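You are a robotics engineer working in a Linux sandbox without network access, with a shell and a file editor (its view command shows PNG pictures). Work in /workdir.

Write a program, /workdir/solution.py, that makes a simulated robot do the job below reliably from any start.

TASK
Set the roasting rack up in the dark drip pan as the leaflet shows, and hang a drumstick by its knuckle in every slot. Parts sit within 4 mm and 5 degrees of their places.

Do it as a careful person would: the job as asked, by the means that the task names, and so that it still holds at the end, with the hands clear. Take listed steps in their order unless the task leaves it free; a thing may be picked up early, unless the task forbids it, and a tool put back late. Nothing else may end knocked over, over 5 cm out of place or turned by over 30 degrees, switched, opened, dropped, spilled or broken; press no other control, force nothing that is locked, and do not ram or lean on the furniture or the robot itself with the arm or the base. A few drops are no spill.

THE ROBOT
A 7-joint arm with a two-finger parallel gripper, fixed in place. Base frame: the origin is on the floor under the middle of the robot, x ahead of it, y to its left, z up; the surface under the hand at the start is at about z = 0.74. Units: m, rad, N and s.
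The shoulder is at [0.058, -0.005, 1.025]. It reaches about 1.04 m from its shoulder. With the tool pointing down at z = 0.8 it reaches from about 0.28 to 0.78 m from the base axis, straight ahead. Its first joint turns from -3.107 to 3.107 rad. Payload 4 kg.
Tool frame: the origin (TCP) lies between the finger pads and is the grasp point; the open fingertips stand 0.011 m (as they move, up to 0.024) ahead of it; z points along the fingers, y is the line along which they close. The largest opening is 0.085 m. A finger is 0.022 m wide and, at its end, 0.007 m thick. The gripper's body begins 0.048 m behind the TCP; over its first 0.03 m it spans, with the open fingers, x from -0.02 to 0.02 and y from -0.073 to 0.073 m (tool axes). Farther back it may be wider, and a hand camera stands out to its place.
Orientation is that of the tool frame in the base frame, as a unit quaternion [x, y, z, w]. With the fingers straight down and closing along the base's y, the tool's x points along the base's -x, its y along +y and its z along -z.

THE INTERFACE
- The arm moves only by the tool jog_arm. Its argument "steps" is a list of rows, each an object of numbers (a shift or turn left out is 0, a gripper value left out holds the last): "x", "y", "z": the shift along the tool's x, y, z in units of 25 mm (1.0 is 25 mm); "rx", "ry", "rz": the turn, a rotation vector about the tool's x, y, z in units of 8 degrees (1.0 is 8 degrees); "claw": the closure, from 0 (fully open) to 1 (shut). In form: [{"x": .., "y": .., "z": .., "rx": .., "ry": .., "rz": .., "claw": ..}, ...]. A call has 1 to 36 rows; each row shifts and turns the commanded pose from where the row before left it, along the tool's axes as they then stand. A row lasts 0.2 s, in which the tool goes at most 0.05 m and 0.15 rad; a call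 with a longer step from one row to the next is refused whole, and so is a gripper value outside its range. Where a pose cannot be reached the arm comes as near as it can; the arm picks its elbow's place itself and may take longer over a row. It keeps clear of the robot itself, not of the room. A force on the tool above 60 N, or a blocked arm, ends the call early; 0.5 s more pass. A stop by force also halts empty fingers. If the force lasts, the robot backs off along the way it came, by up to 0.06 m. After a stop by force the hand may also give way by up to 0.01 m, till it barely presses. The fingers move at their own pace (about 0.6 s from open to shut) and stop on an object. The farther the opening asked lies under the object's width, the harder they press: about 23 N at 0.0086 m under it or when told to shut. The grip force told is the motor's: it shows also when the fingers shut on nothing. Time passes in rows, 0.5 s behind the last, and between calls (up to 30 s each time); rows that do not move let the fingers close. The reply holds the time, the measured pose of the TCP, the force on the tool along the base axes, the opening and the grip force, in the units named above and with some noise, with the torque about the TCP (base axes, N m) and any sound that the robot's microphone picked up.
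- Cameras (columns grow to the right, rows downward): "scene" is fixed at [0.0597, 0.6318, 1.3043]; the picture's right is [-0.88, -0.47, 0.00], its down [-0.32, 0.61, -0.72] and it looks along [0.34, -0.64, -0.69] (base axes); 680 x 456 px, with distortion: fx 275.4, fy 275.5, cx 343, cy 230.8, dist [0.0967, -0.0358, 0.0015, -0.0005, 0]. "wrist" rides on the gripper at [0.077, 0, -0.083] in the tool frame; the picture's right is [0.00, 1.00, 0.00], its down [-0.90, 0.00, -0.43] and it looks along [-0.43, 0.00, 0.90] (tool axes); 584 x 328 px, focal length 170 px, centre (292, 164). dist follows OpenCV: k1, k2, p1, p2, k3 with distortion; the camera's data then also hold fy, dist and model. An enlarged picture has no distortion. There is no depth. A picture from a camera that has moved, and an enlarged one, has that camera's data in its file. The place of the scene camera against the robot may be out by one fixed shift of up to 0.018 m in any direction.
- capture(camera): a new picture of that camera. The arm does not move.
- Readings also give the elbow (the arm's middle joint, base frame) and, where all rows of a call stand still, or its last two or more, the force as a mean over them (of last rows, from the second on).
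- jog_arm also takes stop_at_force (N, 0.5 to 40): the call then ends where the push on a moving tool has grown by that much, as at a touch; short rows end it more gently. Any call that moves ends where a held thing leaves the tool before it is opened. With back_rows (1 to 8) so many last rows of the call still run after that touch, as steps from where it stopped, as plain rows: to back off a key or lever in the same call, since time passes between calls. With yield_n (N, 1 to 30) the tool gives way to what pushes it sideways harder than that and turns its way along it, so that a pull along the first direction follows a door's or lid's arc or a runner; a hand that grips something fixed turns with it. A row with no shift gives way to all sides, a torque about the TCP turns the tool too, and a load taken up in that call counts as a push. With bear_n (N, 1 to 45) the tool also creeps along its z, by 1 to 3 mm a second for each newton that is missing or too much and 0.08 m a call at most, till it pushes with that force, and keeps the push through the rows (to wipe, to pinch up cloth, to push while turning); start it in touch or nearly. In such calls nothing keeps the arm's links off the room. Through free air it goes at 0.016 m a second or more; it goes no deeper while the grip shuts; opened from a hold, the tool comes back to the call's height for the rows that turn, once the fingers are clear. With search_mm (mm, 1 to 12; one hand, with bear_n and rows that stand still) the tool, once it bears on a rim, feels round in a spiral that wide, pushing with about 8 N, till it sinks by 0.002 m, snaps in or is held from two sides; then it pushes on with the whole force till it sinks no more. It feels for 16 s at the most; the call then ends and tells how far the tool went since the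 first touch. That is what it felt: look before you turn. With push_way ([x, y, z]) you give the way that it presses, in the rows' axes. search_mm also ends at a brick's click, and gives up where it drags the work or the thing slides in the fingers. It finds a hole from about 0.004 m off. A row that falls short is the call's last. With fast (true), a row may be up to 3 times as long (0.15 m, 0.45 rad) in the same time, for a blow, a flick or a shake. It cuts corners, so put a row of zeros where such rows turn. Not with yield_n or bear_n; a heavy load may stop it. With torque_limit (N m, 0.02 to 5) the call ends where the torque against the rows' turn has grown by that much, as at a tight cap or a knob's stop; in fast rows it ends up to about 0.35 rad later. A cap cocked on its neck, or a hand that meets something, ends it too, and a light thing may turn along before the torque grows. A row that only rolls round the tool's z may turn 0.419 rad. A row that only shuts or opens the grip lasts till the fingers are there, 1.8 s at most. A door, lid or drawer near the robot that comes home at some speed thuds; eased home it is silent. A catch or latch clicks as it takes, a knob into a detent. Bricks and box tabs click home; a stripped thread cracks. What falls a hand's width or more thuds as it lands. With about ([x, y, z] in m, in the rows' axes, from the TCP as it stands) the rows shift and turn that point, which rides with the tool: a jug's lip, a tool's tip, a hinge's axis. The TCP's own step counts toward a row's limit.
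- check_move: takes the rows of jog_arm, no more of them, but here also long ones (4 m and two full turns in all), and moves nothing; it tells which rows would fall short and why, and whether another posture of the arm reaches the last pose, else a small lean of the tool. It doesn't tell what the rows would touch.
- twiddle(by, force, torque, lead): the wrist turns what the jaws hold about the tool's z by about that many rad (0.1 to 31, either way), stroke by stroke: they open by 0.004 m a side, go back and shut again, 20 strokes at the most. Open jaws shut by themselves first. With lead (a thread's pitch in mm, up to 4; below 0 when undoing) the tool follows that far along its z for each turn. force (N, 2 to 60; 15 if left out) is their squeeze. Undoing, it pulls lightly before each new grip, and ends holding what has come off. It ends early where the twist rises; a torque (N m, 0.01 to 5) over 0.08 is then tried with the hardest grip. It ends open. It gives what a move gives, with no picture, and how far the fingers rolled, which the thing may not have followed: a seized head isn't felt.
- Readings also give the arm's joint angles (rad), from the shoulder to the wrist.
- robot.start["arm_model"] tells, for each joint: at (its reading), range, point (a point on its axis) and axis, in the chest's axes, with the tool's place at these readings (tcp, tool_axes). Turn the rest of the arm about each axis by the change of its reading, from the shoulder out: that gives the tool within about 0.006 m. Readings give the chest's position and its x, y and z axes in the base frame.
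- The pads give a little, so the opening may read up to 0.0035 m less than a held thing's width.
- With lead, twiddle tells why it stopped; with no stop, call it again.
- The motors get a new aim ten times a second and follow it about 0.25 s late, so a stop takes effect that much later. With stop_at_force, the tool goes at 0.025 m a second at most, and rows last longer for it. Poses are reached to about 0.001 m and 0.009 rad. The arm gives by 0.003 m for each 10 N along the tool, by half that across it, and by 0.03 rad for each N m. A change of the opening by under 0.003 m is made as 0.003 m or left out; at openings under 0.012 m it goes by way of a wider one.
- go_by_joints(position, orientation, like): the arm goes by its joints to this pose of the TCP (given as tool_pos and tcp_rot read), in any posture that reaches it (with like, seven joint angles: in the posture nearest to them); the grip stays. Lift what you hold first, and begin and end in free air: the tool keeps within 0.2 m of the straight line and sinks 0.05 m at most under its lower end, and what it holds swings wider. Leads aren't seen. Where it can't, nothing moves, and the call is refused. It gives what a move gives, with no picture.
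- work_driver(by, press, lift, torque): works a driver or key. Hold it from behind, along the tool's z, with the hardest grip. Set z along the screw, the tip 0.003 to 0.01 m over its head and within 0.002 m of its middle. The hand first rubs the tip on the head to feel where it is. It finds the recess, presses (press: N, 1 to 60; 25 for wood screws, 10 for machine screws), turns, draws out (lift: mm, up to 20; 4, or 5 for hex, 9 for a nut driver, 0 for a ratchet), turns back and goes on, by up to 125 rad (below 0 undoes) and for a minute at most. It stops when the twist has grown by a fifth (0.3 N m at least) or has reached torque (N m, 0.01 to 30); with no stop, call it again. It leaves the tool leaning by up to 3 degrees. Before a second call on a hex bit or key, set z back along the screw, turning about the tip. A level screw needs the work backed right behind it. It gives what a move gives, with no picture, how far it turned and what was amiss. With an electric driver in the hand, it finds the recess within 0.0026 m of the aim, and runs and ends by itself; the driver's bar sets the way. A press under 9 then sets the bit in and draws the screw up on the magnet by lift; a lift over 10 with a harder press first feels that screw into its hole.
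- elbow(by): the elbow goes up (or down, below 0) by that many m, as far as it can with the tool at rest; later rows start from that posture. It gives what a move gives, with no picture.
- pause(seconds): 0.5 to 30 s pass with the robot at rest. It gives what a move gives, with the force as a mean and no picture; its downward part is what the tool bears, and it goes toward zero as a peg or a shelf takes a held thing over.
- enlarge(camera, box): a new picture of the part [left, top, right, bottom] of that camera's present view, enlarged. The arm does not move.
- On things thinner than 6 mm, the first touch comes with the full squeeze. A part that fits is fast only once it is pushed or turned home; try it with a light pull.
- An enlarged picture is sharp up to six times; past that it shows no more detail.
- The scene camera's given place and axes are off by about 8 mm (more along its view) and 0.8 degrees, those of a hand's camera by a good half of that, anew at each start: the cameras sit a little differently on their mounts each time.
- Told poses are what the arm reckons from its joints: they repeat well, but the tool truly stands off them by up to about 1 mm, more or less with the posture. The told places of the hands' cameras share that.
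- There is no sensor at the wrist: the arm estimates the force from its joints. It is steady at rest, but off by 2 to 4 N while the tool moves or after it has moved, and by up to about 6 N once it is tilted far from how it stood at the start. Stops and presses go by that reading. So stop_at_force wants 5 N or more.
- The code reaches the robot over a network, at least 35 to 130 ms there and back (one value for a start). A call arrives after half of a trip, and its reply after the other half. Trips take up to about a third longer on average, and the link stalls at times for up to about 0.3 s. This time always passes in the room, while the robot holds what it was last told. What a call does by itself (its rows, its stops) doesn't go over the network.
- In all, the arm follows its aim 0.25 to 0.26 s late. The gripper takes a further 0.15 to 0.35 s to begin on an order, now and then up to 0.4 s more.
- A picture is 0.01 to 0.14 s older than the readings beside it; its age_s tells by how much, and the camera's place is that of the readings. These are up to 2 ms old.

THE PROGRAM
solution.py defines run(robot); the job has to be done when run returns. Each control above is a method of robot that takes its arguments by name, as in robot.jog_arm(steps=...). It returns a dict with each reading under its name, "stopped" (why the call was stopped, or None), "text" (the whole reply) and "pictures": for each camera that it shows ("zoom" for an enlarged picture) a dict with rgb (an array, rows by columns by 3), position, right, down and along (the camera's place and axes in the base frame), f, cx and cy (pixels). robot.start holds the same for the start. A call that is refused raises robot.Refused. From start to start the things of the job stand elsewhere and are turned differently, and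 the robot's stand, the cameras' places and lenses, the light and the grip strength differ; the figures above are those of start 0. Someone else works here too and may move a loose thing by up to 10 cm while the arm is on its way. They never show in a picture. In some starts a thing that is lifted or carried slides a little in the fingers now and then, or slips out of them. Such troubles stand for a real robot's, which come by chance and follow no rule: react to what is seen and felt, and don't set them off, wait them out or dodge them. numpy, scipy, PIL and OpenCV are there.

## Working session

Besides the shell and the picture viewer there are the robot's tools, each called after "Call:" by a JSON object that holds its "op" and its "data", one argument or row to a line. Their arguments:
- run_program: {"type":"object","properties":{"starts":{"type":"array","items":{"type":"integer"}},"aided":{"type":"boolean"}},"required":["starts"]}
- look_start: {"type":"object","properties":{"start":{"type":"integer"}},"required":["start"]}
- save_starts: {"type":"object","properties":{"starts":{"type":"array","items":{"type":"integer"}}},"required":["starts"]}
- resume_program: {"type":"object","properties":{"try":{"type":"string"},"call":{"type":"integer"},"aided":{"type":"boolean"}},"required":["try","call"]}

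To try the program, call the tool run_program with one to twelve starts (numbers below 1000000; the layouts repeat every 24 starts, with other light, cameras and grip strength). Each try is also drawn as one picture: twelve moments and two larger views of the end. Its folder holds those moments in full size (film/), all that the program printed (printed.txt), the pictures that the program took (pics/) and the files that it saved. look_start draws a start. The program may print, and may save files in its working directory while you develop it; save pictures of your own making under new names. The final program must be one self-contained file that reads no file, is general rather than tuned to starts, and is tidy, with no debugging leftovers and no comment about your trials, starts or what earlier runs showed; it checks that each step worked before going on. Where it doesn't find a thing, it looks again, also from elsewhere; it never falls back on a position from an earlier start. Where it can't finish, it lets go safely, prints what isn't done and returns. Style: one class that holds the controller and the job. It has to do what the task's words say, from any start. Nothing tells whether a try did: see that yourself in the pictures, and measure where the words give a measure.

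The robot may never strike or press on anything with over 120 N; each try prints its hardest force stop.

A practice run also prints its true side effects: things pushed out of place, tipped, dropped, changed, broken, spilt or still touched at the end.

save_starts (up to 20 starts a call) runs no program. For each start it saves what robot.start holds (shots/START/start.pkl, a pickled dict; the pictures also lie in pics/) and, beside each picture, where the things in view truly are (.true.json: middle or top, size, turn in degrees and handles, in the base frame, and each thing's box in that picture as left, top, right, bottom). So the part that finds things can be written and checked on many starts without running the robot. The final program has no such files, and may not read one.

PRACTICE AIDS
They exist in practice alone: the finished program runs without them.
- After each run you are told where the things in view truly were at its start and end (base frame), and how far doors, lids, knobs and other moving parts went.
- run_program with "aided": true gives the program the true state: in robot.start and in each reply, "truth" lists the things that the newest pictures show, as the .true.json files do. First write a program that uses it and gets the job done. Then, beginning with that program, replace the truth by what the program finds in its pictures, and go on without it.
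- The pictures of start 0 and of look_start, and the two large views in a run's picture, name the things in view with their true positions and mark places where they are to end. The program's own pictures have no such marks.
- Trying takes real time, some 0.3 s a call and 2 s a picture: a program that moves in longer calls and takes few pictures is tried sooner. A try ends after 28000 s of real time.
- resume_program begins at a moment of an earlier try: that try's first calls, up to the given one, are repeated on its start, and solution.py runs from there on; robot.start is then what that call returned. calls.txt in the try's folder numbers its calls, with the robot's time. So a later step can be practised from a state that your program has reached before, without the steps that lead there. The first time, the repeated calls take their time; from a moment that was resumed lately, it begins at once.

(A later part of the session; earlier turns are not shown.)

```bash
cd /workdir; cat dev/geo.py dev/shapes.py dev/vis.py
```

```text
"""Builds the roasting rack in its drip pan and hangs the eight drumsticks in it.

Rack axes: x across the pan (the slots run along it), y along the pan and away from the robot, z up from the board.
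"""
import itertools
from contextlib import suppress
from types import SimpleNamespace

import cv2
import numpy as np
from scipy.optimize import least_squares
from scipy.spatial.transform import Rotation

X, Y, UP = np.eye(3)
inv = np.linalg.inv


# ---------------------------------------------------------------- poses

def unit(v):
    v = np.asarray(v, float)
    return v / np.maximum(np.linalg.norm(v, axis=-1, keepdims=True), 1e-12)


def shift(x=0.0, y=0.0, z=0.0):
    T = np.eye(4)
    T[:3, 3] = x, y, z
    return T


def twist(by):
    """The pose given by three shifts and a rotation vector."""
    T = shift(*by[:3])
    T[:3, :3] = Rotation.from_rotvec(by[3:]).as_matrix()
    return T


def untwist(T):
    return np.r_[T[:3, 3], Rotation.from_matrix(T[:3, :3]).as_rotvec()]


def turn(axis, degrees):
    return twist(np.r_[0, 0, 0, axis * np.radians(degrees)])


def pose(origin, z, x):
    """The pose at origin with this z axis, and its x axis as near to x as may be."""
    z = unit(z)
    x = unit(x - z * (x @ z))
    T = shift(*origin)
    T[:3, :3] = np.column_stack([x, np.cross(z, x), z])
    return T


def moved(T, by):
    return shift(*by) @ T


def carry(T, points):
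    return np.asarray(points, float) @ T[:3, :3].T + T[:3, 3]


def gap(A, B):
    """Distance and angle (degrees) between two poses."""
    by = untwist(inv(A) @ B)
    return np.linalg.norm(by[:3]), np.degrees(np.linalg.norm(by[3:]))


def between(A, B, part):
    return A @ twist(part * untwist(inv(A) @ B))


def corners(low, high):
    return np.array(list(itertools.product(*zip(low, high))), float)


# ---------------------------------------------------------------- the things
# A shape gives its outline, as points and tangents, for an eye's place in its own axes. Its tint, if it has one, is the
# colour by which it stands out from what lies round it.

def trace(line, step=0.004):
    """Evenly spaced points and tangents of a line through given points."""
    line = np.array(line, float)
    line = np.c_[line, np.zeros((len(line), 3 - line.shape[1]))]
    run = np.r_[0, np.cumsum(np.linalg.norm(np.diff(line, axis=0), axis=1))]
    marks = np.linspace(0, run[-1], 2 * max(int(run[-1] / step), 1) + 1)[1::2]
    behind, points, ahead = (np.column_stack([np.interp(marks + d, run, c) for c in line.T]) for d in (-3e-4, 0, 3e-4))
    return points, unit(ahead - behind)


def arc(x, y, start, end, count=9):
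    angles = np.radians(np.linspace(start, end, count))
    return np.c_[x * np.cos(angles), y * np.sin(angles)]


def oval(x, y, radius, centre, step):
    """A level rectangle with these half sizes and round corners, anticlockwise."""
    ring = np.vstack([arc(radius, radius, 90 * k, 90 * k + 90) + (a * (x - radius), b * (y - radius))
                      for k, (a, b) in enumerate(((1, 1), (-1, 1), (-1, -1), (1, -1)))])
    points, along = trace([*ring, ring[0]], step)
    return points + centre, along


def joined(*lines):
    return tuple(np.vstack(part) for part in zip(*lines))


def box_edges(low, high, eye, step):
    """The edges of a box that the eye sees."""
    ends, lines = np.array([low, high]), []
    facing = np.array([eye < ends[0], eye > ends[1]])
    for k, m, n in itertools.product(range(3), (0, 1), (0, 1)):
        i, j = (k + 1) % 3, (k + 2) % 3
        if facing[m, i] or facing[n, j]:
            line = ends.copy()
            line[:, i], line[:, j] = ends[m, i], ends[n, j]
            lines.append(trace(line, step))
    return lines


def shape(outline, tint=None):
    return SimpleNamespace(outline=outline if callable(outline) else lambda eye: outline, tint=tint)


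# The pan's origin is under its middle, on the board.
BOARD = 0.752
SOCKETS = np.array([(x, y, 0.0295) for x in (-0.042, 0.042) for y in (-0.122, 0.122)])
PAN_BOX = ((-0.085, -0.1425, 0), (0.085, 0.1425, 0.02))
PAN_BOXES = [((-0.085, -0.1425, 0), (0.085, 0.1425, 0.002)),
             *(((x, -0.1425, 0), (x + 0.01, 0.1425, 0.02)) for x in (-0.085, 0.075)),
             *(((-0.085, y, 0), (0.085, y + 0.01, 0.02)) for y in (-0.1425, 0.1325))]
RIM = shape(oval(0.0827, 0.1394, 0.0174, (0, 0, 0.0186), 0.006), tint=(-0.58, -0.58, -0.58))

# The pan starts in the middle of the board, which gives the axes for these.
TOP_BOXES = [((-0.44, -0.16, -0.1), (0.44, 0.16, 0)), ((-1, -0.3, -0.1), (1, 1, -0.012))]
LEAFLET = shift(0, 0.176) @ turn(X, -17), (-0.25, 0, 0), (0.25, 0.2, 0.27)

# The stand's origin is in the middle of its top, a frame's between its feet.
STAND_BOX = ((-0.0575, -0.0575, -0.03), (0.0575, 0.0575, 0))
STAND_HOLES = joined(*(oval(0.004, 0.004, 0.004, (x, y, 0), 0.003) for x in (-0.042, 0.042) for y in (-0.04, 0.04)))
STAND = shape(lambda eye: joined(*box_edges(*STAND_BOX, eye, 0.005), STAND_HOLES))
FRAME_BOXES = [((-0.049, -0.0035, 0.097), (0.049, 0.0035, 0.133)),
               ((-0.045, -0.003, 0), (-0.039, 0.003, 0.097)), ((0.039, -0.003, 0), (0.045, 0.003, 0.097))]


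def frame_outline(eye, sunk):
    """The bar, the pins, and the legs but for the length that is sunk in holes."""
    lines = box_edges((-0.049, -0.0035, 0.097), (0.049, 0.0035, 0.122), eye, 0.003)
    for (x, radius, low, high), a, b in itertools.product(((0.042, 0.003, sunk, 0.092), (0.03, 0.002, 0.124, 0.129)), (-1, 1), (-1, 1)):
        foot = (a * x, 0, 0) + b * radius * unit(np.cross(UP, eye - (a * x, 0, 0)))
        lines.append(trace([foot + low * UP, foot + high * UP], 0.003))
    return joined(*lines)


FRAME, BARE_FRAME = shape(lambda eye: frame_outline(eye, 0.03)), shape(lambda eye: frame_outline(eye, 0.003))
FRAME_MIDDLE = (0, 0, 0.08)
FRAME_BODY = np.vstack([np.linspace(*corners(*box).reshape(4, 2, 3).swapaxes(0, 1), 4).reshape(-1, 3) for box in FRAME_BOXES])
FRAME_END = shape(joined(trace(arc(0.003, 0.003, 105, 255) - (0.042, 0), 0.0006),
                         *(trace([(-0.042, y, 0.002), (-0.042, y, 0.022)], 0.005) for y in (-0.003, 0.003)),
                         *(trace([(-0.049, -0.002, z), (-0.049, 0.002, z)], 0.0006) for z in (0.0975, 0.1215))))

# The plate's origin is in the middle of its upper face.
SLOTS = (0.084, 0.028, -0.028, -0.084)
PLATE_BOXES = [((-0.055, -0.135, -0.003), (0.055, 0.135, 0)), ((-0.006, -0.035, 0), (0.006, 0.035, 0.022))]


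def plate_edge(side):
    line = [(0, -0.135), *(arc(0.008, 0.008, -90, 0) + (0.047, -0.127))]
    for y in sorted(SLOTS):
        line += [(0.055, y - 0.012), (0.049, y - 0.008), *(arc(0.008, 0.008, 270, 90) + (0.028, y)),
                 (0.049, y + 0.008), (0.055, y + 0.012)]
    return trace(side * np.array([*line, *(arc(0.008, 0.008, 0, 90) + (0.047, 0.127)), (0, 0.135)]))


PLATE = shape(joined(plate_edge(1), plate_edge(-1),
                     *(oval(0.0036, 0.0052, 0.003, (x, y, 0), 0.003) for x in (-0.03, 0.03) for y in (-0.122, 0.122))))

# A drumstick's origin is in its belly, with z toward the knuckle, whose top lies BONE away.
# Its profile: distance from that top, half width (x), half thickness (y), bend of the middle line (x).
BONE = 0.081
DRUM = np.array([(0, 1, 4, 8.5, 13, 17, 23, 34, 42, 51, 59, 68, 77, 85, 93, 101, 108, 114, 120, 123),
                 (4, 9.6, 12.7, 13.5, 11.3, 6.9, 5.9, 7.5, 10, 13.2, 15.9, 18.5, 20.9, 22.3, 22.6, 22.1, 20.9, 18.8, 14.5, 5),
                 (3, 7.3, 9.4, 10, 9.2, 6.4, 5.8, 7, 9.2, 12.1, 15.2, 17.9, 19.5, 20.1, 20.1, 19.8, 19, 17.2, 12.5, 4.5),
                 (0, 0, 0, 0, 0, 0, 0, 0, -0.3, -0.9, -1.7, -2.4, -2.4, -1.9, -1.2, -0.4, 0.6, 1.1, 1.1, 1.1)]).T / 1000
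DRUM_RINGS, DRUM_SLOPES = trace(DRUM[:, :2], 0.0003)
SKIN = np.vstack([np.c_[arc(a, b, 0, 330, 12) + (c, 0), np.full(12, BONE - d)] for d, a, b, c in DRUM])
KNUCKLE_AT = shift(0, 0, BONE - 0.0085)
LYING = shift(0, 0, 0.02) @ turn(X, 96)


def stick_outline(eye):
    d, a = DRUM_RINGS[:, :2].T
    b, c = (np.interp(d, DRUM[:, 0], DRUM[:, k]) for k in (2, 3))
    flare = DRUM_SLOPES[:, 1] / DRUM_SLOPES[:, 0] / a
    facing = (c - eye[0]) / a - 1j * eye[1] / b
    cosine = (flare * (d + eye[2] - BONE) - 1) / np.abs(facing)
    angle = np.angle(facing) + np.outer((1, -1), np.arccos(np.clip(cosine, -1, 1)))
    points = np.stack(np.broadcast_arrays(c + a * np.cos(angle), b * np.sin(angle), BONE - d), -1)
    normals = np.stack(np.broadcast_arrays(np.cos(angle) / a, np.sin(angle) / b, flare), -1)
    points, normals = (v[:, np.abs(cosine) < 1].reshape(-1, 3) for v in (points, normals))
    spacing = np.interp(points[1:, 2], (-0.035, -0.025, 0.055, 0.065), (0.0012, 0.003, 0.003, 0.001))
    run = np.cumsum(np.linalg.norm(np.diff(points, axis=0), axis=1) / spacing)
    kept = np.unique(run.astype(int), return_index=True)[1] + 1
    return points[kept], unit(np.cross(eye - points, normals))[kept]


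def knuckle_outline(eye):
    radii = np.array([0.014, 0.0102, 0.0085])
    ring = carry(pose((0, 0, 0), eye / radii, X), np.c_[arc(1, 1, 0, 360, 37), np.zeros(37)])
    return trace(ring * radii, 0.002)


def rolled_stick(degrees, tint=None):
    T = turn(UP, degrees)
    return shape(lambda eye: [carry(T, part) for part in stick_outline(carry(inv(T), eye))], tint)


def settled(stick, boxes):
    """The pose in which a drumstick at about this place comes to rest on level boxes."""
    poses = []
    for pitch in range(66, 115, 2):
        T = pose(stick[:3, 3], stick[:3, 2] * (1, 1, 0), np.cross(UP, stick[:3, 2])) @ turn(X, pitch - 90)
        rises = []
        for frame, low, high in boxes:
            q = carry(inv(frame) @ T, SKIN)
            rises.append((high[2] - q[((q[:, :2] > low[:2]) & (q[:, :2] < high[:2])).all(1), 2]).max(initial=-0.02))
        poses.append(moved(T, max(rises) * UP))
    return min(poses, key=lambda T: carry(T, 0.002 * UP)[2])


STICKS = [rolled_stick(degrees) for degrees in (0, 180, 90)]
BRIGHT_STICK = rolled_stick(0, tint=(1.2, 0, 0.2))
KNUCKLE = shape(knuckle_outline, tint=(2, 0, -1.8))


# ---------------------------------------------------------------- seeing
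MM_DEGREES = np.repeat([0.001, np.pi / 180], 3)
REACHES = (0.008, 0.005, 0.003, 0.002, 0.0015)
WIDE_REACHES = (0.014, 0.01, 0.006, 0.003, 0.002)


def project(view, points):
    """Pixels and depths of points."""
    q = carry(inv(view.pose), points)
    depth = np.maximum(q[..., 2], 0.005)
    x, y = q[..., 0] / depth, q[..., 1] / depth
    if view.dist is not None:
        k1, k2, p1, p2 = view.dist[:4]
        r = np.minimum(x * x + y * y, 2.5)
        gain = 1 + k1 * r + k2 * r * r
        x, y = x * gain + 2 * p1 * x * y + p2 * (r + 2 * x * x), y * gain + 2 * p2 * x * y + p1 * (r + 2 * y * y)
    return np.stack([x, y], -1) * view.f + view.centre, depth


def sample(image, pixels):
    return cv2.remap(image, pixels.astype(np.float32), None, cv2.INTER_LINEAR)


def make_view(picture, mount=np.eye(4), cover=()):
    """A picture with its camera's pose and the mask of what the convex point sets of cover leave free."""
    told = shift(*picture["position"])
    told[:3, :3] = Rotation.from_matrix(np.column_stack([picture[k] for k in ("right", "down", "along")])).as_matrix()
    image = cv2.GaussianBlur(np.float32(picture["rgb"]), (0, 0), 0.8)
    view = SimpleNamespace(told=told, pose=told @ mount, image=image, f=picture["f"], dist=picture.get("dist"),
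                           centre=np.array([picture["cx"], picture["cy"]]) - 0.5, free=np.zeros(image.shape[:2], np.float32))
    view.free[2:-2, 2:-2] = 1
    hide(view, cover)
    return view


def hide(view, cover):
    for points in cover:
        hull = cv2.convexHull(np.int32(project(view, points)[0]))
        cv2.fillConvexPoly(view.free, hull, 0)
        cv2.polylines(view.free, [hull], True, 0, 3 + int(view.f / 60))


def edges(view, thing, T, reach):
    """For each visible point of a shape's outline at T: the best edge within reach (m) across the outline."""
    points, along = thing.outline(carry(inv(T), view.pose[:3, 3]))
    if not len(points):
        return None
    pixels, depth = project(view, carry(T, points))
    seen = (sample(view.free, pixels[None])[0] > 0.99) & (depth > 0.02)
    points, pixels, depth = points[seen], pixels[seen], depth[seen]
    if not len(points):
        return None
    along = unit(project(view, carry(T, points + 1e-4 * along[seen]))[0] - pixels)
    out = along[:, ::-1] * (-1, 1)
    reach = np.maximum(reach * view.f / depth, 1.5)[:, None]
    steps = np.arange(-int(reach.max()) - 3, int(reach.max()) + 4)
    lines = pixels[:, None] + steps[:, None] * out[:, None]
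    colours = sum(sample(view.image, lines + k * along[:, None]) for k in (-2, -1, 0, 1, 2)) / 5
    change = colours[:, :-2] - colours[:, 2:]
    strength = np.linalg.norm(change, axis=2) if thing.tint is None else np.maximum(change @ thing.tint, 0)
    before, middle, after = strength[:, :-2], strength[:, 1:-1], strength[:, 2:]
    steps = steps[2:-2]
    peaks = (middle >= before) & (middle > after) & (np.abs(steps) <= reach) & (sample(view.free, lines[:, 2:-2]) > 0.99)
    worth = peaks * middle * np.exp(-(steps / reach) ** 2)
    best = np.arange(len(points)), worth.argmax(1)
    offset = steps[best[1]] + (after - before)[best] / np.maximum(2 * (2 * middle - before - after)[best], 1e-6) * peaks[best]
    weight = np.clip(peaks[best] * middle[best] / (0.06 * (colours[:, 2:-2][best].mean(1) + 40)) - 0.4, 0, 1)
    return SimpleNamespace(view=view, points=points, out=out, goal=(pixels * out).sum(1) + offset, offset=offset,
                           weight=weight, per_metre=view.f / depth)


def fit(views, thing, T, spread, reaches=REACHES):
    """Moves T till the shape's outline lies on the pictures' edges. Gives the pose and the share of the outline that does.

    spread tells how far T may be out: three shifts (mm) and three turns (degrees) in its own axes.
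    """
    spread = spread * MM_DEGREES
    by = np.zeros(6)
    for reach in reaches:
        found = [e for e in (edges(view, thing, T @ twist(by * spread), reach) for view in views) if e]
        if sum(len(e.points) for e in found) < 8:
            return T, 0.0
        weight = np.concatenate([e.weight for e in found])
        scale = np.concatenate([np.maximum(reach * e.per_metre / 4, 0.6) for e in found])

        def misses(by):
            at = T @ twist(by * spread)
            return np.concatenate([(project(e.view, carry(at, e.points))[0] * e.out).sum(1) - e.goal for e in found]) / scale

        miss = misses(by)
        slope = np.column_stack([(misses(by + 0.01 * d) - miss) / 0.01 for d in np.eye(6)])
        step = np.zeros(6)
        for _ in range(4):
            weighed = slope.T * weight / (1 + (miss + slope @ step) ** 2) * min(1, 25 / len(miss))
            step = -np.linalg.solve(weighed @ slope + np.eye(6), weighed @ miss + by)
        by += step
    return T @ twist(by * spread), (weight * (np.abs(misses(by)) < 1.6)).mean()


def search(view, thing, T, region, half, yaws, count=4, cell=0.003):
    """Likely poses of a shape that lies like T, only elsewhere within half (x, y) of region and turned by one of yaws."""
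    points, along = thing.outline(carry(inv(T), T[:3, 3] + UP))
    points, along = carry(T, points) - T[:3, 3], along @ T[:3, :3].T
    radius = int(np.abs(points[:, :2]).max() * 1.15 / cell) + 3
    x, y = (cell * np.arange(-int(h / cell) - radius, int(h / cell) + radius + 1) for h in half)
    grid = carry(region, np.dstack([*np.meshgrid(x, y), np.zeros((len(y), len(x)))]))
    grid[..., 2] = T[2, 3] + points[:, 2].mean()
    pixels, depth = project(view, grid)
    blur = max(0.4 * cell * view.f / np.median(depth), 0.3)
    top = np.log(sample(cv2.GaussianBlur(view.image, (0, 0), blur), pixels) + 40)
    change = (cv2.Sobel(top, -1, 1, 0) + 1j * cv2.Sobel(top, -1, 0, 1)) / 4
    field = (change ** 2).sum(2)
    field = field / (np.abs(field) + 0.015) * (cv2.erode(sample(view.free, pixels), np.ones((3, 3))) > 0.99)
    field = cv2.GaussianBlur(np.float32(np.dstack([field.real, field.imag])), (0, 0), 0.7)
    scores = []
    for yaw in yaws:
        R = (inv(region) @ turn(UP, yaw))[:2, :3]
        spots, way = np.rint(points @ R.T / cell).astype(int) + radius, unit(along @ R.T) @ (1, 1j)
        stencil = np.zeros((2 * radius + 1,) * 2 + (2,), np.float32)
        np.add.at(stencil, (spots[:, 1], spots[:, 0]), -np.c_[(way ** 2).real, (way ** 2).imag] / len(spots))
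        scores.append(cv2.matchTemplate(field, stencil, cv2.TM_CCORR))
    best, which = np.max(scores, 0), np.argmax(scores, 0)
    poses = []
    for _ in range(count):
        row, column = np.unravel_index(best.argmax(), best.shape)
        place = np.r_[grid[row + radius, column + radius, :2], T[2, 3]]
        poses.append(shift(*place) @ turn(UP, yaws[which[row, column]]) @ moved(T, -T[:3, 3]))
        cv2.circle(best, (int(column), int(row)), int(0.025 / cell), -1, -1)
    return poses


def best_fit(views, thing, guesses, spread, reaches=REACHES):
    """The fit, of those from several guesses, that puts the most of the outline on edges."""
    def worth(found):
        visible = [edges(view, thing, found[0], reaches[-1]) for view in views]
        return found[1] * sum(len(e.points) for e in visible if e) ** 0.5

    return max((fit(views, thing, T, spread, reaches) for T in guesses), key=worth)


def tilted(T, centre, about_x, about_y):
    """Poses like T, tilted about a point in its own axes by these degrees, round two level axes."""
    level = pose(carry(T, centre), UP, T[:3, 0])
    return [level @ turn(X, a) @ turn(Y, b) @ inv(level) @ T for a, b in itertools.product(about_x, about_y)]


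def fit_stick(view, guesses, spread, reaches):
    """The best fit of a drumstick, whichever of its sides is up."""
    stick = best_fit([view], STICKS[0], guesses, spread, reaches)[0]
    return max((fit([view], thing, stick, spread, reaches) for thing in STICKS), key=lambda found: found[1])


def colour_at(view, points):
    """The middling colour at the points that the view shows, or black."""
    pixels = project(view, points)[0][None]
    seen = sample(view.free, pixels) > 0.99
    return np.median(sample(view.image, pixels)[seen], axis=0) if seen.any() else np.zeros(3)


def is_flesh(view, points):
    red, green, blue = colour_at(view, points)
    return red > 90 and red >= green and red > 1.04 * blue


def shows(view, points):
    pixels, depth = project(view, points)
    return ((sample(view.free, pixels[None])[0] > 0.99) & (depth > 0.02)).mean()


def find_socket(view, T):
    """The pixel of the middle of a socket's bright ring near T, or None."""
    x, y = np.meshgrid(*2 * [np.arange(-32, 33) * 0.0005])
    pixels = project(view, carry(T, np.dstack([x, y, 0 * x])))[0]
    radius = np.hypot(x, y)[12:-12, 12:-12]
    ring = np.float32((radius > 0.0045) & (radius < 0.008))
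    match = cv2.matchTemplate(np.log(sample(view.image, pixels).mean(2) + 40), ring, cv2.TM_CCOEFF_NORMED)
    _, score, _, (column, row) = cv2.minMaxLoc(match)
    free = sample(view.free, pixels)[12:-12, 12:-12].min() > 0.99
    return pixels[row + 20, column + 20] if free and score > 0.4 else None


def fit_pan(views, guess, loose=0.0):
    """The pan's pose by its sockets, the change of the camera's mount (if that is loose), and how many sockets agree."""
    marks = []
    for view in views:
        rim, score = fit([view], RIM, guess, (8, 8, 0, 0, 0, 2), WIDE_REACHES)
        pixels = [find_socket(view, rim @ shift(*socket)) if score > 0.4 else None for socket in SOCKETS]
        marks += [(view, socket, pixel) for socket, pixel in zip(SOCKETS, pixels) if pixel is not None]
    if len(marks) < 2:
        return guess, np.eye(4), 0
    spread = np.r_[np.array((5, 5, 5, 0.6, 0.6, 0.6)) * loose, 50, 50, loose, 0, 0, 10] * np.tile(MM_DEGREES, 2)

    def poses(by):
        return guess @ twist((by * spread)[6:]), twist((by * spread)[:6])

    def misses(by):
        """In units of half a millimetre."""
        pan, mount = poses(by)
        out = []
        for view, socket, pixel in marks:
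            at, depth = project(view, carry(view.pose @ inv(view.pose @ mount) @ pan, socket))
            out += list((at - pixel) * depth / view.f / 0.0005)
        return np.r_[out, by]

    found = least_squares(misses, np.zeros(12), loss="soft_l1")
    return *poses(found.x), (np.linalg.norm(found.fun[:-12].reshape(-1, 2), axis=1) < 5).sum()
```

```bash
cd /workdir; cat dev/arm.py dev/log.py dev/mk.py dev/t_drop.py dev/off.py dev/see.py dev/ev.sh dev/end.py dev/ed.py
```

```text
# ---------------------------------------------------------------- the arm and the room it has
SWIVELS, BENDS = np.array(list(itertools.product(np.radians(np.arange(-90, 91, 7.5)), (1, -1)))).T
MAST = np.array([-0.06, 0.18])


def make_arm(start):
    model = start["arm_model"]
    points = np.array(model["point"]) + start["chest position"]
    lengths = np.linalg.norm([points[3] - points[1], points[5] - points[3], np.subtract(model["tcp"], model["point"][5])], axis=1)
    return SimpleNamespace(shoulder=np.r_[points[0, :2], points[1, 2]], lengths=lengths, limits=np.array(model["range"]))


def tool_at(arm, q):
    T = shift(*arm.shoulder)
    for spin, bend, length in zip(np.degrees([q[0], -q[2], -q[4]]), np.degrees(q[1::2]), arm.lengths):
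        T = T @ turn(UP, spin) @ turn(Y, bend) @ shift(0, 0, length)
    return T @ turn(UP, 180 - np.degrees(q[6]))


def postures(arm, T):
    """Joint angles that reach T, for each swivel of the elbow and bend of the wrist, and their margins (rad) to the limits."""
    upper, fore, hand = arm.lengths
    wrist = T[:3, 3] - hand * T[:3, 2] - arm.shoulder
    spare = upper + fore - np.linalg.norm(wrist)
    n, d = unit(wrist), upper + fore - max(spare, 1e-4)
    a = (upper ** 2 - fore ** 2 + d * d) / (2 * d)
    top = unit(UP - n * n[2])
    aside = np.outer(np.cos(SWIVELS), top) + np.outer(np.sin(SWIVELS), np.cross(n, top))
    elbow = a * n + np.sqrt(max(upper ** 2 - a * a, 0)) * aside
    first = unit(elbow)
    ahead = np.sign(first[:, :2] @ n[:2] + 1e-9)
    q1, q2 = np.arctan2(ahead * first[:, 1], ahead * first[:, 0]), ahead * np.arccos(first[:, 2])
    R = Rotation.from_euler("ZY", np.c_[q1, q2])
    second = R.inv().apply(unit(n * d - elbow))
    q3, q4 = -np.arctan2(second[:, 1], second[:, 0]), np.arccos(np.clip(second[:, 2], -1, 1))
    M = (R * Rotation.from_euler("ZY", np.c_[-q3, q4])).inv().as_matrix() @ T[:3, :3] * (-1, -1, 1)
    q5, q7 = -np.arctan2(BENDS * M[:, 1, 2], BENDS * M[:, 0, 2]), -np.arctan2(BENDS * M[:, 2, 1], -BENDS * M[:, 2, 0])
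    q6 = BENDS * np.arccos(np.clip(M[:, 2, 2], -1, 1))
    q = np.c_[q1, q2, q3, q4, q5, q6, q7]
    margin = np.minimum(q - arm.limits[:, 0], arm.limits[:, 1] - q).min(1)
    mast = np.linalg.norm(arm.shoulder[:2] + np.linspace(0, elbow[:, :2], 12) - MAST, axis=2).min(0)
    margin = np.min([margin, np.abs(q6), 2.7 + 0.6 * BENDS - np.abs(q5), 4 * (mast - 0.085)], axis=0)
    return q, np.minimum(margin, 12 * (spare - 0.004))


def posture(arm, poses, like=None):
    """The joint angles at the first pose whose swivel suits all the poses best, and its least margin."""
    sets, margins = zip(*(postures(arm, T) for T in poses))
    margin = np.min(margins, 0)
    for a, b in zip(sets, sets[1:]):
        margin = np.where(np.abs(a - b).max(1) > np.pi, -1, margin)
    far = 0 if like is None else ((sets[0] - like) ** 2).sum(1)
    best = np.argmax(np.minimum(margin, 0.35) + 5 * np.minimum(margin, 0.1) - 0.12 * SWIVELS ** 2 - 0.008 * far)
    return sets[0][best], margin[best]


def nearest_posture(arm, T, like):
    """The joint angles at T that are most like some others, or None."""
    options, margins = postures(arm, T)
    best = np.argmin(((options - like) ** 2).sum(1) - 10 * np.minimum(margins, 0.15))
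    return options[best] if margins[best] > 0.06 and np.abs(options[best] - like).max() < 1.2 else None


def raised(arm, joints, level):
    """The posture that lifts the tool toward a level, and draws it in as far as the arm needs to reach it there."""
    T = tool_at(arm, joints)
    inward = unit((arm.shoulder - T[:3, 3]) * (1, 1, 0))
    for rise, draw in itertools.product(np.arange(level - T[2, 3], 0.005, -0.03), np.arange(0, 0.15, 0.03)):
        found = nearest_posture(arm, moved(T, rise * UP + draw * inward), joints)
        if found is not None:
            return found
    return joints


def plan_route(arm, first, last, level, straight):
    """Postures from first to last that cross over above a level: evenly by the joints, or with the tool near a straight line."""
    start, end = raised(arm, first, level), raised(arm, last, level)
    legs = int(np.abs(end - start).max() / 0.8) + 1 if straight else 1
    line = np.linspace(tool_at(arm, start)[:3, 3], tool_at(arm, end)[:3, 3], legs + 1)
    route = [first] + [start] * (start is not first)
    for joints, (x, y, z) in zip(np.linspace(start, end, legs + 1)[1:-1], line[1:-1]):
        T = tool_at(arm, joints)
        places = np.linspace((x, y, max(z, level)), np.maximum(T[:3, 3], (-1, -1, level)), 5)
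        options = (nearest_posture(arm, moved(T, place - T[:3, 3]), joints) for place in places)
        route.append(next((q for q in options if q is not None), joints))
    return route + [end] * (end is not last) + [last]


def hand_parts(width):
    """Convex pieces of the hand in tool axes, fingers first: each an outline in y and z, and its span in x."""
    h, tip = width / 2, finger_tip(width)
    knee = (0.067 + 0.16 * h, -0.078 - 0.55 * max(h - 0.017, 0))
    finger = [([(h, tip), (h + 0.007, tip), (h + 0.007, tip - 0.04), (h, tip - 0.04)], 0.011),
              ([(h, tip - 0.006), (h + 0.0135, tip - 0.006), (h + 0.0135, tip - 0.04), (h, tip - 0.04)], 0.009),
              ([(h, tip - 0.04), (h + 0.0135, tip - 0.04), (h + 0.031, tip - 0.048), (h + 0.002, tip - 0.052)], 0.015),
              ([(h + 0.02, tip - 0.048), (h + 0.031, tip - 0.048), knee, (0.04, -0.09)], 0.015),
              ([(h + 0.002, tip - 0.044), (h + 0.014, tip - 0.044), (0.019, -0.085), (0.007, -0.085)], 0.0195)]
    body = [(-20, 20, 43, -100, -70), (-20, 20, 20, -70, -50), (-39, 39, 18, -250, -100), (-18, 18, 39, -250, -100),
            (-30, 30, 30, -250, -100), (-47, 47, 47, -360, -250), (-57, -30, 15, -125, -87), (65, 102, 15, -121, -87),
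            (39, 85, 47, -178, -140)]
    return ([(np.array(outline) * (side, 1), (-x, x)) for outline, x in finger for side in (1, -1)]
            + [(np.array([(y, z1), (-y, z1), (-y, z0), (y, z0)]), (x0, x1)) for x0, x1, y, z0, z1 in np.array(body) / 1000])


def finger_tip(width):
    """How far the fingertips stand ahead of the TCP at an opening."""
    return np.sqrt(0.05715 ** 2 - (width / 2 - 0.0049) ** 2) - 0.033


def hand_points(width):
    points = []
    for outline, (x0, x1) in hand_parts(width):
        step = 0.005 if outline[:, 1].max() > -0.06 else 0.014
        ring = np.vstack([np.linspace(a, b, int(np.linalg.norm(b - a) / step) + 2)[:-1]
                          for a, b in zip(outline, np.roll(outline, -1, 0))])
        points += [np.c_[np.full(len(ring), x), ring] for x in np.linspace(x0, x1, int((x1 - x0) / step) + 2)]
    return np.vstack(points)


def clearance(room, points):
    """The least distance, up to 0.04 m, from points to a room of boxes (pose, low, high) and drumsticks (pose)."""
    least = 0.04
    for T, low, high in room.boxes:
        q = np.abs(carry(inv(T), points) - np.add(low, high) / 2) - np.subtract(high, low) / 2
        q = q[(q[:, 0] < least) & (q[:, 1] < least) & (q[:, 2] < least)]
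        least = (np.linalg.norm(np.maximum(q, 0), axis=1) + np.minimum(q.max(1), 0)).min(initial=least)
    for T in room.sticks:
        x, y, z = carry(inv(T), points).T
        out = np.hypot(x, y) - np.interp(BONE - z, DRUM[:, 0], DRUM[:, 1])
        end = np.maximum(z - BONE, BONE - z - DRUM[-1, 0])
        least = np.where(end > 0, np.hypot(np.maximum(out, 0), end), out).min(initial=least)
    return least


def freedom(arm, room, points, route):
    """The least share of a good clearance that the tool's points keep along a route of postures. Near its ends less will do."""
    way = [tool_at(arm, q) for a, b in zip(route, route[1:]) for q in np.linspace(a, b, int(np.abs(b - a).max() / 0.07) + 3)]
    free = np.array([clearance(room, carry(T, points)) for T in way])
    free += max(0.004 - min(free[0], free[-1]), 0)
    run = np.r_[0, np.cumsum([gap(A, B)[0] for A, B in zip(way, way[1:])])]
    return (free / np.minimum(0.025, np.minimum(free[0] + 0.1 * run, free[-1] + 0.1 * (run[-1] - run)))).min()


def swept(points, poses):
    return np.vstack([carry(T, points) for T in poses])



# ======================= DEV ONLY
import pickle,sys,time,traceback,builtins
LOG=open('log.txt','w'); np.set_printoptions(precision=1,suppress=True,linewidth=200)
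def log(*a): builtins.print(*a,file=LOG,flush=True)
PRINTS=[]
def print(*a):
    PRINTS.append(' '.join(map(str,a))); log('PRINT',*a)
    if len(PRINTS)>14: raise KeyboardInterrupt
def truepose(t):
    c=np.array(t['centre'],float); T=shift(*c)@turn(UP,t['yaw']); n=t['name']
    if 'drumstick' in n and 'leaf' not in n: return T@turn(X,t['tilt'])@shift(0,0,0.0615-BONE)
    return T@shift(0,0,-.015 if 'pan' in n else -.0665 if 'leg' in n else -.0095 if 'plate' in n else .015 if 'stand' in n else 0)
def er(A,B):
    return min((untwist(inv(A)@B@turn(UP,a))/MM_DEGREES for a in(0,180)),key=lambda e:np.abs(e[3:]).sum())
_fit,_best,_fitpan=fit,best_fit,fit_pan; DEPTH=[0]; J=[None]
NAMES={id(v):k for k,v in list(globals().items()) if isinstance(v,SimpleNamespace)}; NAMES.update({id(v):'STICK' for v in STICKS+[BRIGHT_STICK]})
TRUE={'RIM':'dark drip pan','STAND':'frame stand','FRAME':'steel leg frame','FRAME_END':'steel leg frame','BARE_FRAME':'steel leg frame','PLATE':'slotted steel plate','STICK':'chicken drumstick','KNUCKLE':'chicken drumstick'}
def report(views,thing,T,s,extra=''):
    n=NAMES[id(thing)]; v=views[-1]; ts=[truepose(t)@(KNUCKLE_AT if n=='KNUCKLE' else np.eye(4)) for t in getattr(v,'truth',None) or [] if t['name']==TRUE[n]]
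    if hasattr(v,'k'): J[0].fits.append((v.k,n,T,s))
    who=sys._getframe(2).f_code.co_name
    if who in('spot_sticks','fit_pan','fit_stick','<genexpr>') and n in('STICK','RIM') or (who=='find_knuckle' and s<.35): return
    log('    fit',getattr(v,'k','-'),n,who,'%.2f'%s,er(min(ts,key=lambda A:gap(A,T)[0]),T) if ts else T[:3,3]*1000,extra)
def fit(views,thing,T,*a):
    r=_fit(views,thing,T,*a)
    if not DEPTH[0]: report(views,thing,*r)
    return r
def best_fit(views,thing,*a):
    DEPTH[0]+=1; r=_best(views,thing,*a); DEPTH[0]-=1; report(views,thing,*r); return r
_fs=fit_stick
def fit_stick(view,*a):
    DEPTH[0]+=1; r=_fs(view,*a); DEPTH[0]-=1; report([view],STICKS[0],*r); return r
def fit_pan(views,guess,loose=0.):
    r=_fitpan(views,guess,loose); report(views,RIM,r[0],r[2],untwist(r[1])/MM_DEGREES if loose else ''); return r
class Dev(RackBuilder):
    def read(s,reply):
        s.truth=reply.get('truth') or getattr(s,'truth',None); s.clock=reply['clock']; s.force=reply.get('gripper_force')
        s.calls=getattr(s,'calls',0)+1
        if reply.get('stopped') or reply.get('sound'): log('    STOP',s.clock,reply.get('stopped'),reply.get('sound',''))
        return super().read(reply)
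    def look(s,*a,**k):
        v=super().look(*a,**k); v.truth=s.robot.last.get('truth'); v.k=len(s.pics); p=dict(s.robot.last['pictures'].get('zoom') or s.robot.last['pictures']['wrist'])
        p['jpg']=cv2.imencode('.png',p.pop('rgb'))[1]; p.update(T=s.tool,w=s.width,truth=v.truth,mount=s.mount,who=sys._getframe(1).f_code.co_name,call=s.robot.n); s.pics.append(p)
        if v.truth:
            for t in v.truth:
                same=[o for o in s.seen if o['name']==t['name']]
                if same and t['centre'][2]<.8 and not s.held and min(np.linalg.norm(np.subtract(o['centre'],t['centre'])) for o in same)>.012 and ('drumstick' not in t['name'] or len(same)>=8): log('    MOVED',t['name'],t['centre'],t['yaw'],t['tilt'])
            s.seen+=[t for t in v.truth if t not in s.seen]
        return v
    def spot_sticks(s,v):
        super().spot_sticks(v); ts=[truepose(t) for t in v.truth or [] if t['name']=='chicken drumstick' and t['centre'][2]<.81]
        log('    sticks',v.k,len(s.lying),'true',len(ts),[int(1000*min(gap(T,A)[0] for A in s.lying)) for T in ts] if s.lying else '')
    def inspect(s):
        super().inspect(); log('    knuckles',*['%d,%d:'%(a,b*1000)+'%.1f/%.0f'%(1000*abs(K[0,3]),(np.degrees(np.arctan2(K[1,0],K[0,0]))+45)%180-45) for (a,b),K in s.hung.items()])
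    def take(s,*a):
        super().take(*a); log('    took w %.1f F %s'%(s.width*1000,s.force))
    def measure_stick(s,v):
        super().measure_stick(v); log('    inhand',untwist(BELLY.grasp@inv(s.held.grasp))/MM_DEGREES)
    def plan_hang(s,side,y):
        d=super().plan_hang(side,y); S=inv(s.plate)@d@inv(s.held.grasp); log('    plan tilt %.0f roll %.0f m %.2f'%(np.degrees(np.arccos(S[2,2])),np.degrees(np.arcsin(S[1,1])),posture(s.arm,[d])[1])); return d
    def grip(s,w):
        super().grip(w)
        if sys._getframe(1).f_code.co_name=='nudge' and s.force>3: log('    pinch w %.1f F %s'%(s.width*1000,s.force))
    def plan_pick(s,*a):
        p=super().plan_pick(*a); log('    pick',np.rint(1000*carry(inv(s.pan),p.stick[:3,3])),'handy' if p.handy else 'belly' if p.hold is BELLY else 'shank','lean %.0f'%np.degrees(np.arccos(-p.down[2,2]))); return p
    def plan_frame(s,*a):
        f,h=super().plan_frame(*a); log('    hold',[x is h for x in FRAME_HOLDS].index(True),np.rint(1000*carry(inv(s.pan),f[:3,3]))); return f,h
    def check_plate(s):
        o=super().check_plate(); log('    plate off',o/MM_DEGREES); return o
def wrap(n):
    f=getattr(Dev,n)
    def g(s,*a,**k):
        log(n,[round(float(x),3) for x in a if isinstance(x,(int,float))],'t=%.0f call=%d'%(s.clock,s.robot.n)); 
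        if n in('set_frame','set_plate','hang','set_knuckle','centre_plate'): s.states[s.robot.n]=pickle.dumps({k:getattr(s,k) for k in STATE})
        return f(s,*a,**k)
    setattr(Dev,n,g)
STATE='arm lens camera mount board pan stand plate spare_frames frames lying hung built'.split()
for n in 'survey set_frame pick_frame seat_frame set_plate pick_plate seat_plate hang set_knuckle nudge centre_plate put_down recover'.split(): wrap(n)
class Proxy:
    def __init__(s,r): s.r=r; s.n=0; s.start=r.start; s.Refused=r.Refused
    def __getattr__(s,n):
        def f(**k):
            s.n+=1
            try: s.last=getattr(s.r,n)(**k)
            except s.Refused as e: log('    REFUSED',n,str(e)[:40],np.round(J[0].joints,2).tolist(),np.round(k.get('like',0),2).tolist(),bool(J[0].held)); raise
            return s.last
        return f
def run(robot):
    t=time.time(); s=Dev.__new__(Dev); J[0]=s; s.pics=[]; s.fits=[]; s.seen=[]; s.states={}
    try:
        if 'RESUME' in globals():
            s.robot=Proxy(robot); s.robot.n=RESUME[1]; s.held=s.way_out=None; s.built=True; s.upset=False; s.patience=30; s.__dict__.update(pickle.loads(RESUME[0])); s.read(robot.start); exec(RESUME[2])
        elif 'CODE' in globals(): s.__init__(Proxy(robot)); exec(CODE,dict(globals(),s=s))
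        else: s.__init__(Proxy(robot)); s.build()
    except KeyboardInterrupt: pass
    except Exception: builtins.print(traceback.format_exc())
    finally:
        builtins.print(' | '.join(p.replace('Trouble with ','') for p in PRINTS)[:400])
        log('END t=%.0f calls=%d pics=%d real=%.0f cpu=%.0f'%(s.clock,s.robot.n,len(s.pics),time.time()-t,time.process_time()))
        pickle.dump(dict(pics=s.pics,fits=s.fits,states=s.states),open('ex.pkl','wb'))
# mk.py [log [RUN CALL CODE]]
import sys,pickle,glob
a=sys.argv[1:]; parts=['geo','shapes','vis','arm','job']+a[:1]
s=''.join(open('/workdir/dev/%s.py'%f).read().rstrip('\n').lstrip('\n')+'\n\n\n' for f in parts).rstrip('\n')+'\n'
if len(a)==2: s+='CODE=%r\n'%open(a[1]).read()
elif len(a)>1:
    st=pickle.load(open(sorted(glob.glob('/workdir/runs/%s*/ex.pkl'%a[1]))[-1],'rb'))['states']
    if int(a[2]) not in st: print('states',list(st))
    s+='RESUME=%r\n'%((st[int(a[2])],int(a[2]),a[3]),)
open('/workdir/solution.py','w').write(s); compile(s,'solution.py','exec'); print(len(s.splitlines()),'lines')
rng=np.random.default_rng(int(s.robot.start['pictures']['wrist']['rgb'].sum()))
done=set()
def drop(b,name,part):
    route=plan_route(s.arm,s.joints,posture(s.arm,[b],s.joints)[0],0,True)
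    s.travel(between(s.tool,b,part)); log('DROP',name,part,1000*carry(inv(s.pan),s.tool[:3,3]))
    s.release(s.width+0.008); s.robot.pause(seconds=1); s.grip(0.01); s.jog(moved(s.tool,0.06*UP))
    ts=[t for t in s.robot.capture(camera='scene')['truth'] if t['name']==name]
    if ts: t=max(ts,key=lambda t:t['tilt']); print('drop',np.rint(1000*carry(inv(s.pan),t['centre'])),t['tilt'])
    raise RuntimeError('')
h0,p0=s.hold_over_pan,s.seat_plate
def hold(end):
    if end not in done and end==END: done.add(end); drop(s.pan@shift(-0.043,0.02,0.06)@s.held.grasp,'steel leg frame',rng.uniform(0.05,1))
    h0(end)
def seat():
    if 0 not in done:
        done.add(0); s.go(moved(s.tool,(s.pan[2,3]+0.2-s.tool[2,3])*UP)); drop(s.pan@shift(0,0,.18)@(np.eye(4) if (s.tool@inv(s.held.grasp))[:3,1]@s.pan[:3,1]>0 else turn(UP,180))@s.held.grasp,'slotted steel plate',rng.uniform(0.25,0.9))
    p0()
END=(1,-1)[rng.integers(2)]
s.hold_over_pan,s.seat_plate=hold,seat
ok=all(s.attempt(*a) for a in [("pan", s.survey), ("far", s.set_frame, 1), ("near", s.set_frame, -1), ("plate", s.set_plate)]); s.let_go(); print('OK' if ok else 'FAILED')
# offline: exec this; S(run, call) gives a RackBuilder with that saved state
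__name__='x'; exec(open('/workdir/dev/see.py').read()); exec(open('/workdir/dev/job.py').read())
def S(D,call):
    s=RackBuilder.__new__(RackBuilder); s.__dict__.update(pickle.loads(D['states'][call])); s.held=None; s.tool=np.eye(4); s.width=.05; return s
# see.py RUN cols scale k1 k2 ... : pictures of a dev run with their fits drawn
import pickle,sys,glob
for f in ('geo','shapes','vis','arm'): exec(open('/workdir/dev/%s.py'%f).read())
sys.path.insert(0,'/workdir/dev')
from mont import mont
np.set_printoptions(precision=2,suppress=True,linewidth=170)
def load(r): return pickle.load(open(sorted(glob.glob('/workdir/runs/%s*/ex.pkl'%r))[-1],'rb'))
def V(p,mount=None,hand=True):
    p=dict(p,rgb=cv2.imdecode(p['jpg'],1))
    v=make_view(p,p['mount'] if mount is None else mount,[carry(p['T'],[(x,*q) for x in sp for q in o]) for o,sp in hand_parts(p['w'])[:12]] if hand else []); v.rgb=p['rgb']; v.truth=p['truth']; return v
STICK=STICKS[0]
def draw(v,items,scale=1):
    im=cv2.resize(v.rgb,None,fx=scale,fy=scale,interpolation=cv2.INTER_CUBIC)
    for k,(sh,T) in enumerate(items):
        p,_=sh.outline(carry(inv(T),v.pose[:3,3]))
        if len(p):
          for q in (project(v,carry(T,p))[0]+.5)*scale-.5:
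            if np.abs(q).max()<5000: cv2.circle(im,tuple(np.int32(q*8).tolist()),7,((255,0,0),(0,0,255),(255,0,255))[k%3],-1,cv2.LINE_AA,3)
    return im
def truepose(t):
    c=np.array(t['centre'],float); T=shift(*c)@turn(UP,t['yaw']); n=t['name']
    if 'drumstick' in n and 'leaf' not in n: return T@turn(X,t['tilt'])@shift(0,0,0.0615-BONE)
    return T@shift(0,0,-.015 if 'pan' in n else -.0665 if 'leg' in n else -.0095 if 'plate' in n else .015 if 'stand' in n else 0)
def truth(v,name): return [truepose(t) for t in v.truth if t['name']==name]
def er(A,B): return min((untwist(inv(A)@B@turn(UP,a))/MM_DEGREES for a in(0,180)),key=lambda e:np.abs(e[3:]).sum())
if __name__=='__main__':
    ims=[]; D=None
    for k in sys.argv[4:]:
        if D is None or ':' in k: D=load(k.split(':')[0] if ':' in k else sys.argv[1])
        k=int(k.split(':')[-1]); im=draw(V(D['pics'][k]),[(globals()[n],T) for j,n,T,s in D['fits'] if j==k and s>.3],float(sys.argv[3]))
        cv2.putText(im,str(k),(4,16),0,.55,(255,255,0),2); ims.append(im)
    mont(ims,'/workdir/m1.png',int(sys.argv[2]),1)
#!/bin/bash
# ev.sh RUNGLOB [maxlines]: events of dev runs
for d in /workdir/runs/$1*; do echo "== $(basename $d) $(tail -1 $d/log.txt | cut -c1-80)"; awk '/^[a-z_]+ \[/{ if($1!="recover"&&$1!="nudge"&&$1!="put_down")cur=$0} /PRINT|STOP|MOVED|REFUSED/{ if($0~/STOP/ && $0~/a touch|has grown|push on/) next; if(cur!=last){printf "\n%s: ",cur; last=cur}; s=$0; sub(/^ +/,"",s); sub(/; the commanded.*/,"",s); sub(/PRINT Trouble with [^:]*: /,"",s); sub(/stopped in row/,"row",s); sub(/chicken /,"",s); printf "%s | ",s}' $d/log.txt | cut -c1-230 | tail -n +2 | head -${2:-12}; echo; done
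# end.py RUN... : final state in pan axes from the last pictures' truth
import sys; runs=sys.argv[1:]; __name__='x'; exec(open('/workdir/dev/see.py').read())
for r in runs:
  for d in sorted(glob.glob('/workdir/runs/%s*/'%r)):
    D=pickle.load(open(d+'ex.pkl','rb')); last={}
    if not D['pics'][-1]['truth']: continue
    for p in D['pics']:
        for n in {t['name'] for t in p['truth']}: last[n]=[t for t in p['truth'] if t['name']==n]
    P=truepose(last['dark drip pan'][0]); c=lambda t:np.rint(1000*carry(inv(P),t['centre'])).astype(int)
    print(d.split('/')[-2],'plate',c(last['slotted steel plate'][0]),'frames',*[c(t) for t in last['steel leg frame']],'sticks',' '.join('%d/%d'%tuple(c(t)[:2])+('' if abs(c(t)[2]-82)<3 and t['tilt']<4 else '!z%d t%d'%(c(t)[2],t['tilt'])) for t in sorted(last['chicken drumstick'],key=lambda t:(c(t)[0]>0,-c(t)[1]))))
def sub(f,a,b,n=1):
    p='/workdir/dev/%s.py'%f; s=open(p).read()
    assert s.count(a)>=1,('missing',a[:60]); assert n!=1 or s.count(a)==1,('many',a[:60])
    open(p,'w').write(s.replace(a,b))
def method(f,name,new):
    """replace a def (any indent) by new text ('' deletes)"""
    import re
    p='/workdir/dev/%s.py'%f; s=open(p).read()
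    m=re.search(r'^( *)def %s\('%name,s,re.M); ind=m.group(1)
    e=re.search(r'\n+(?=^ {0,%d}\S)'%len(ind),s[m.end():],re.M); end=m.end()+e.start() if e else len(s)
    if new: s=s[:m.start()]+new.strip('\n')+s[end:]
    else: s=s[:m.start()]+s[end:].lstrip('\n')
    open(p,'w').write(s)
```

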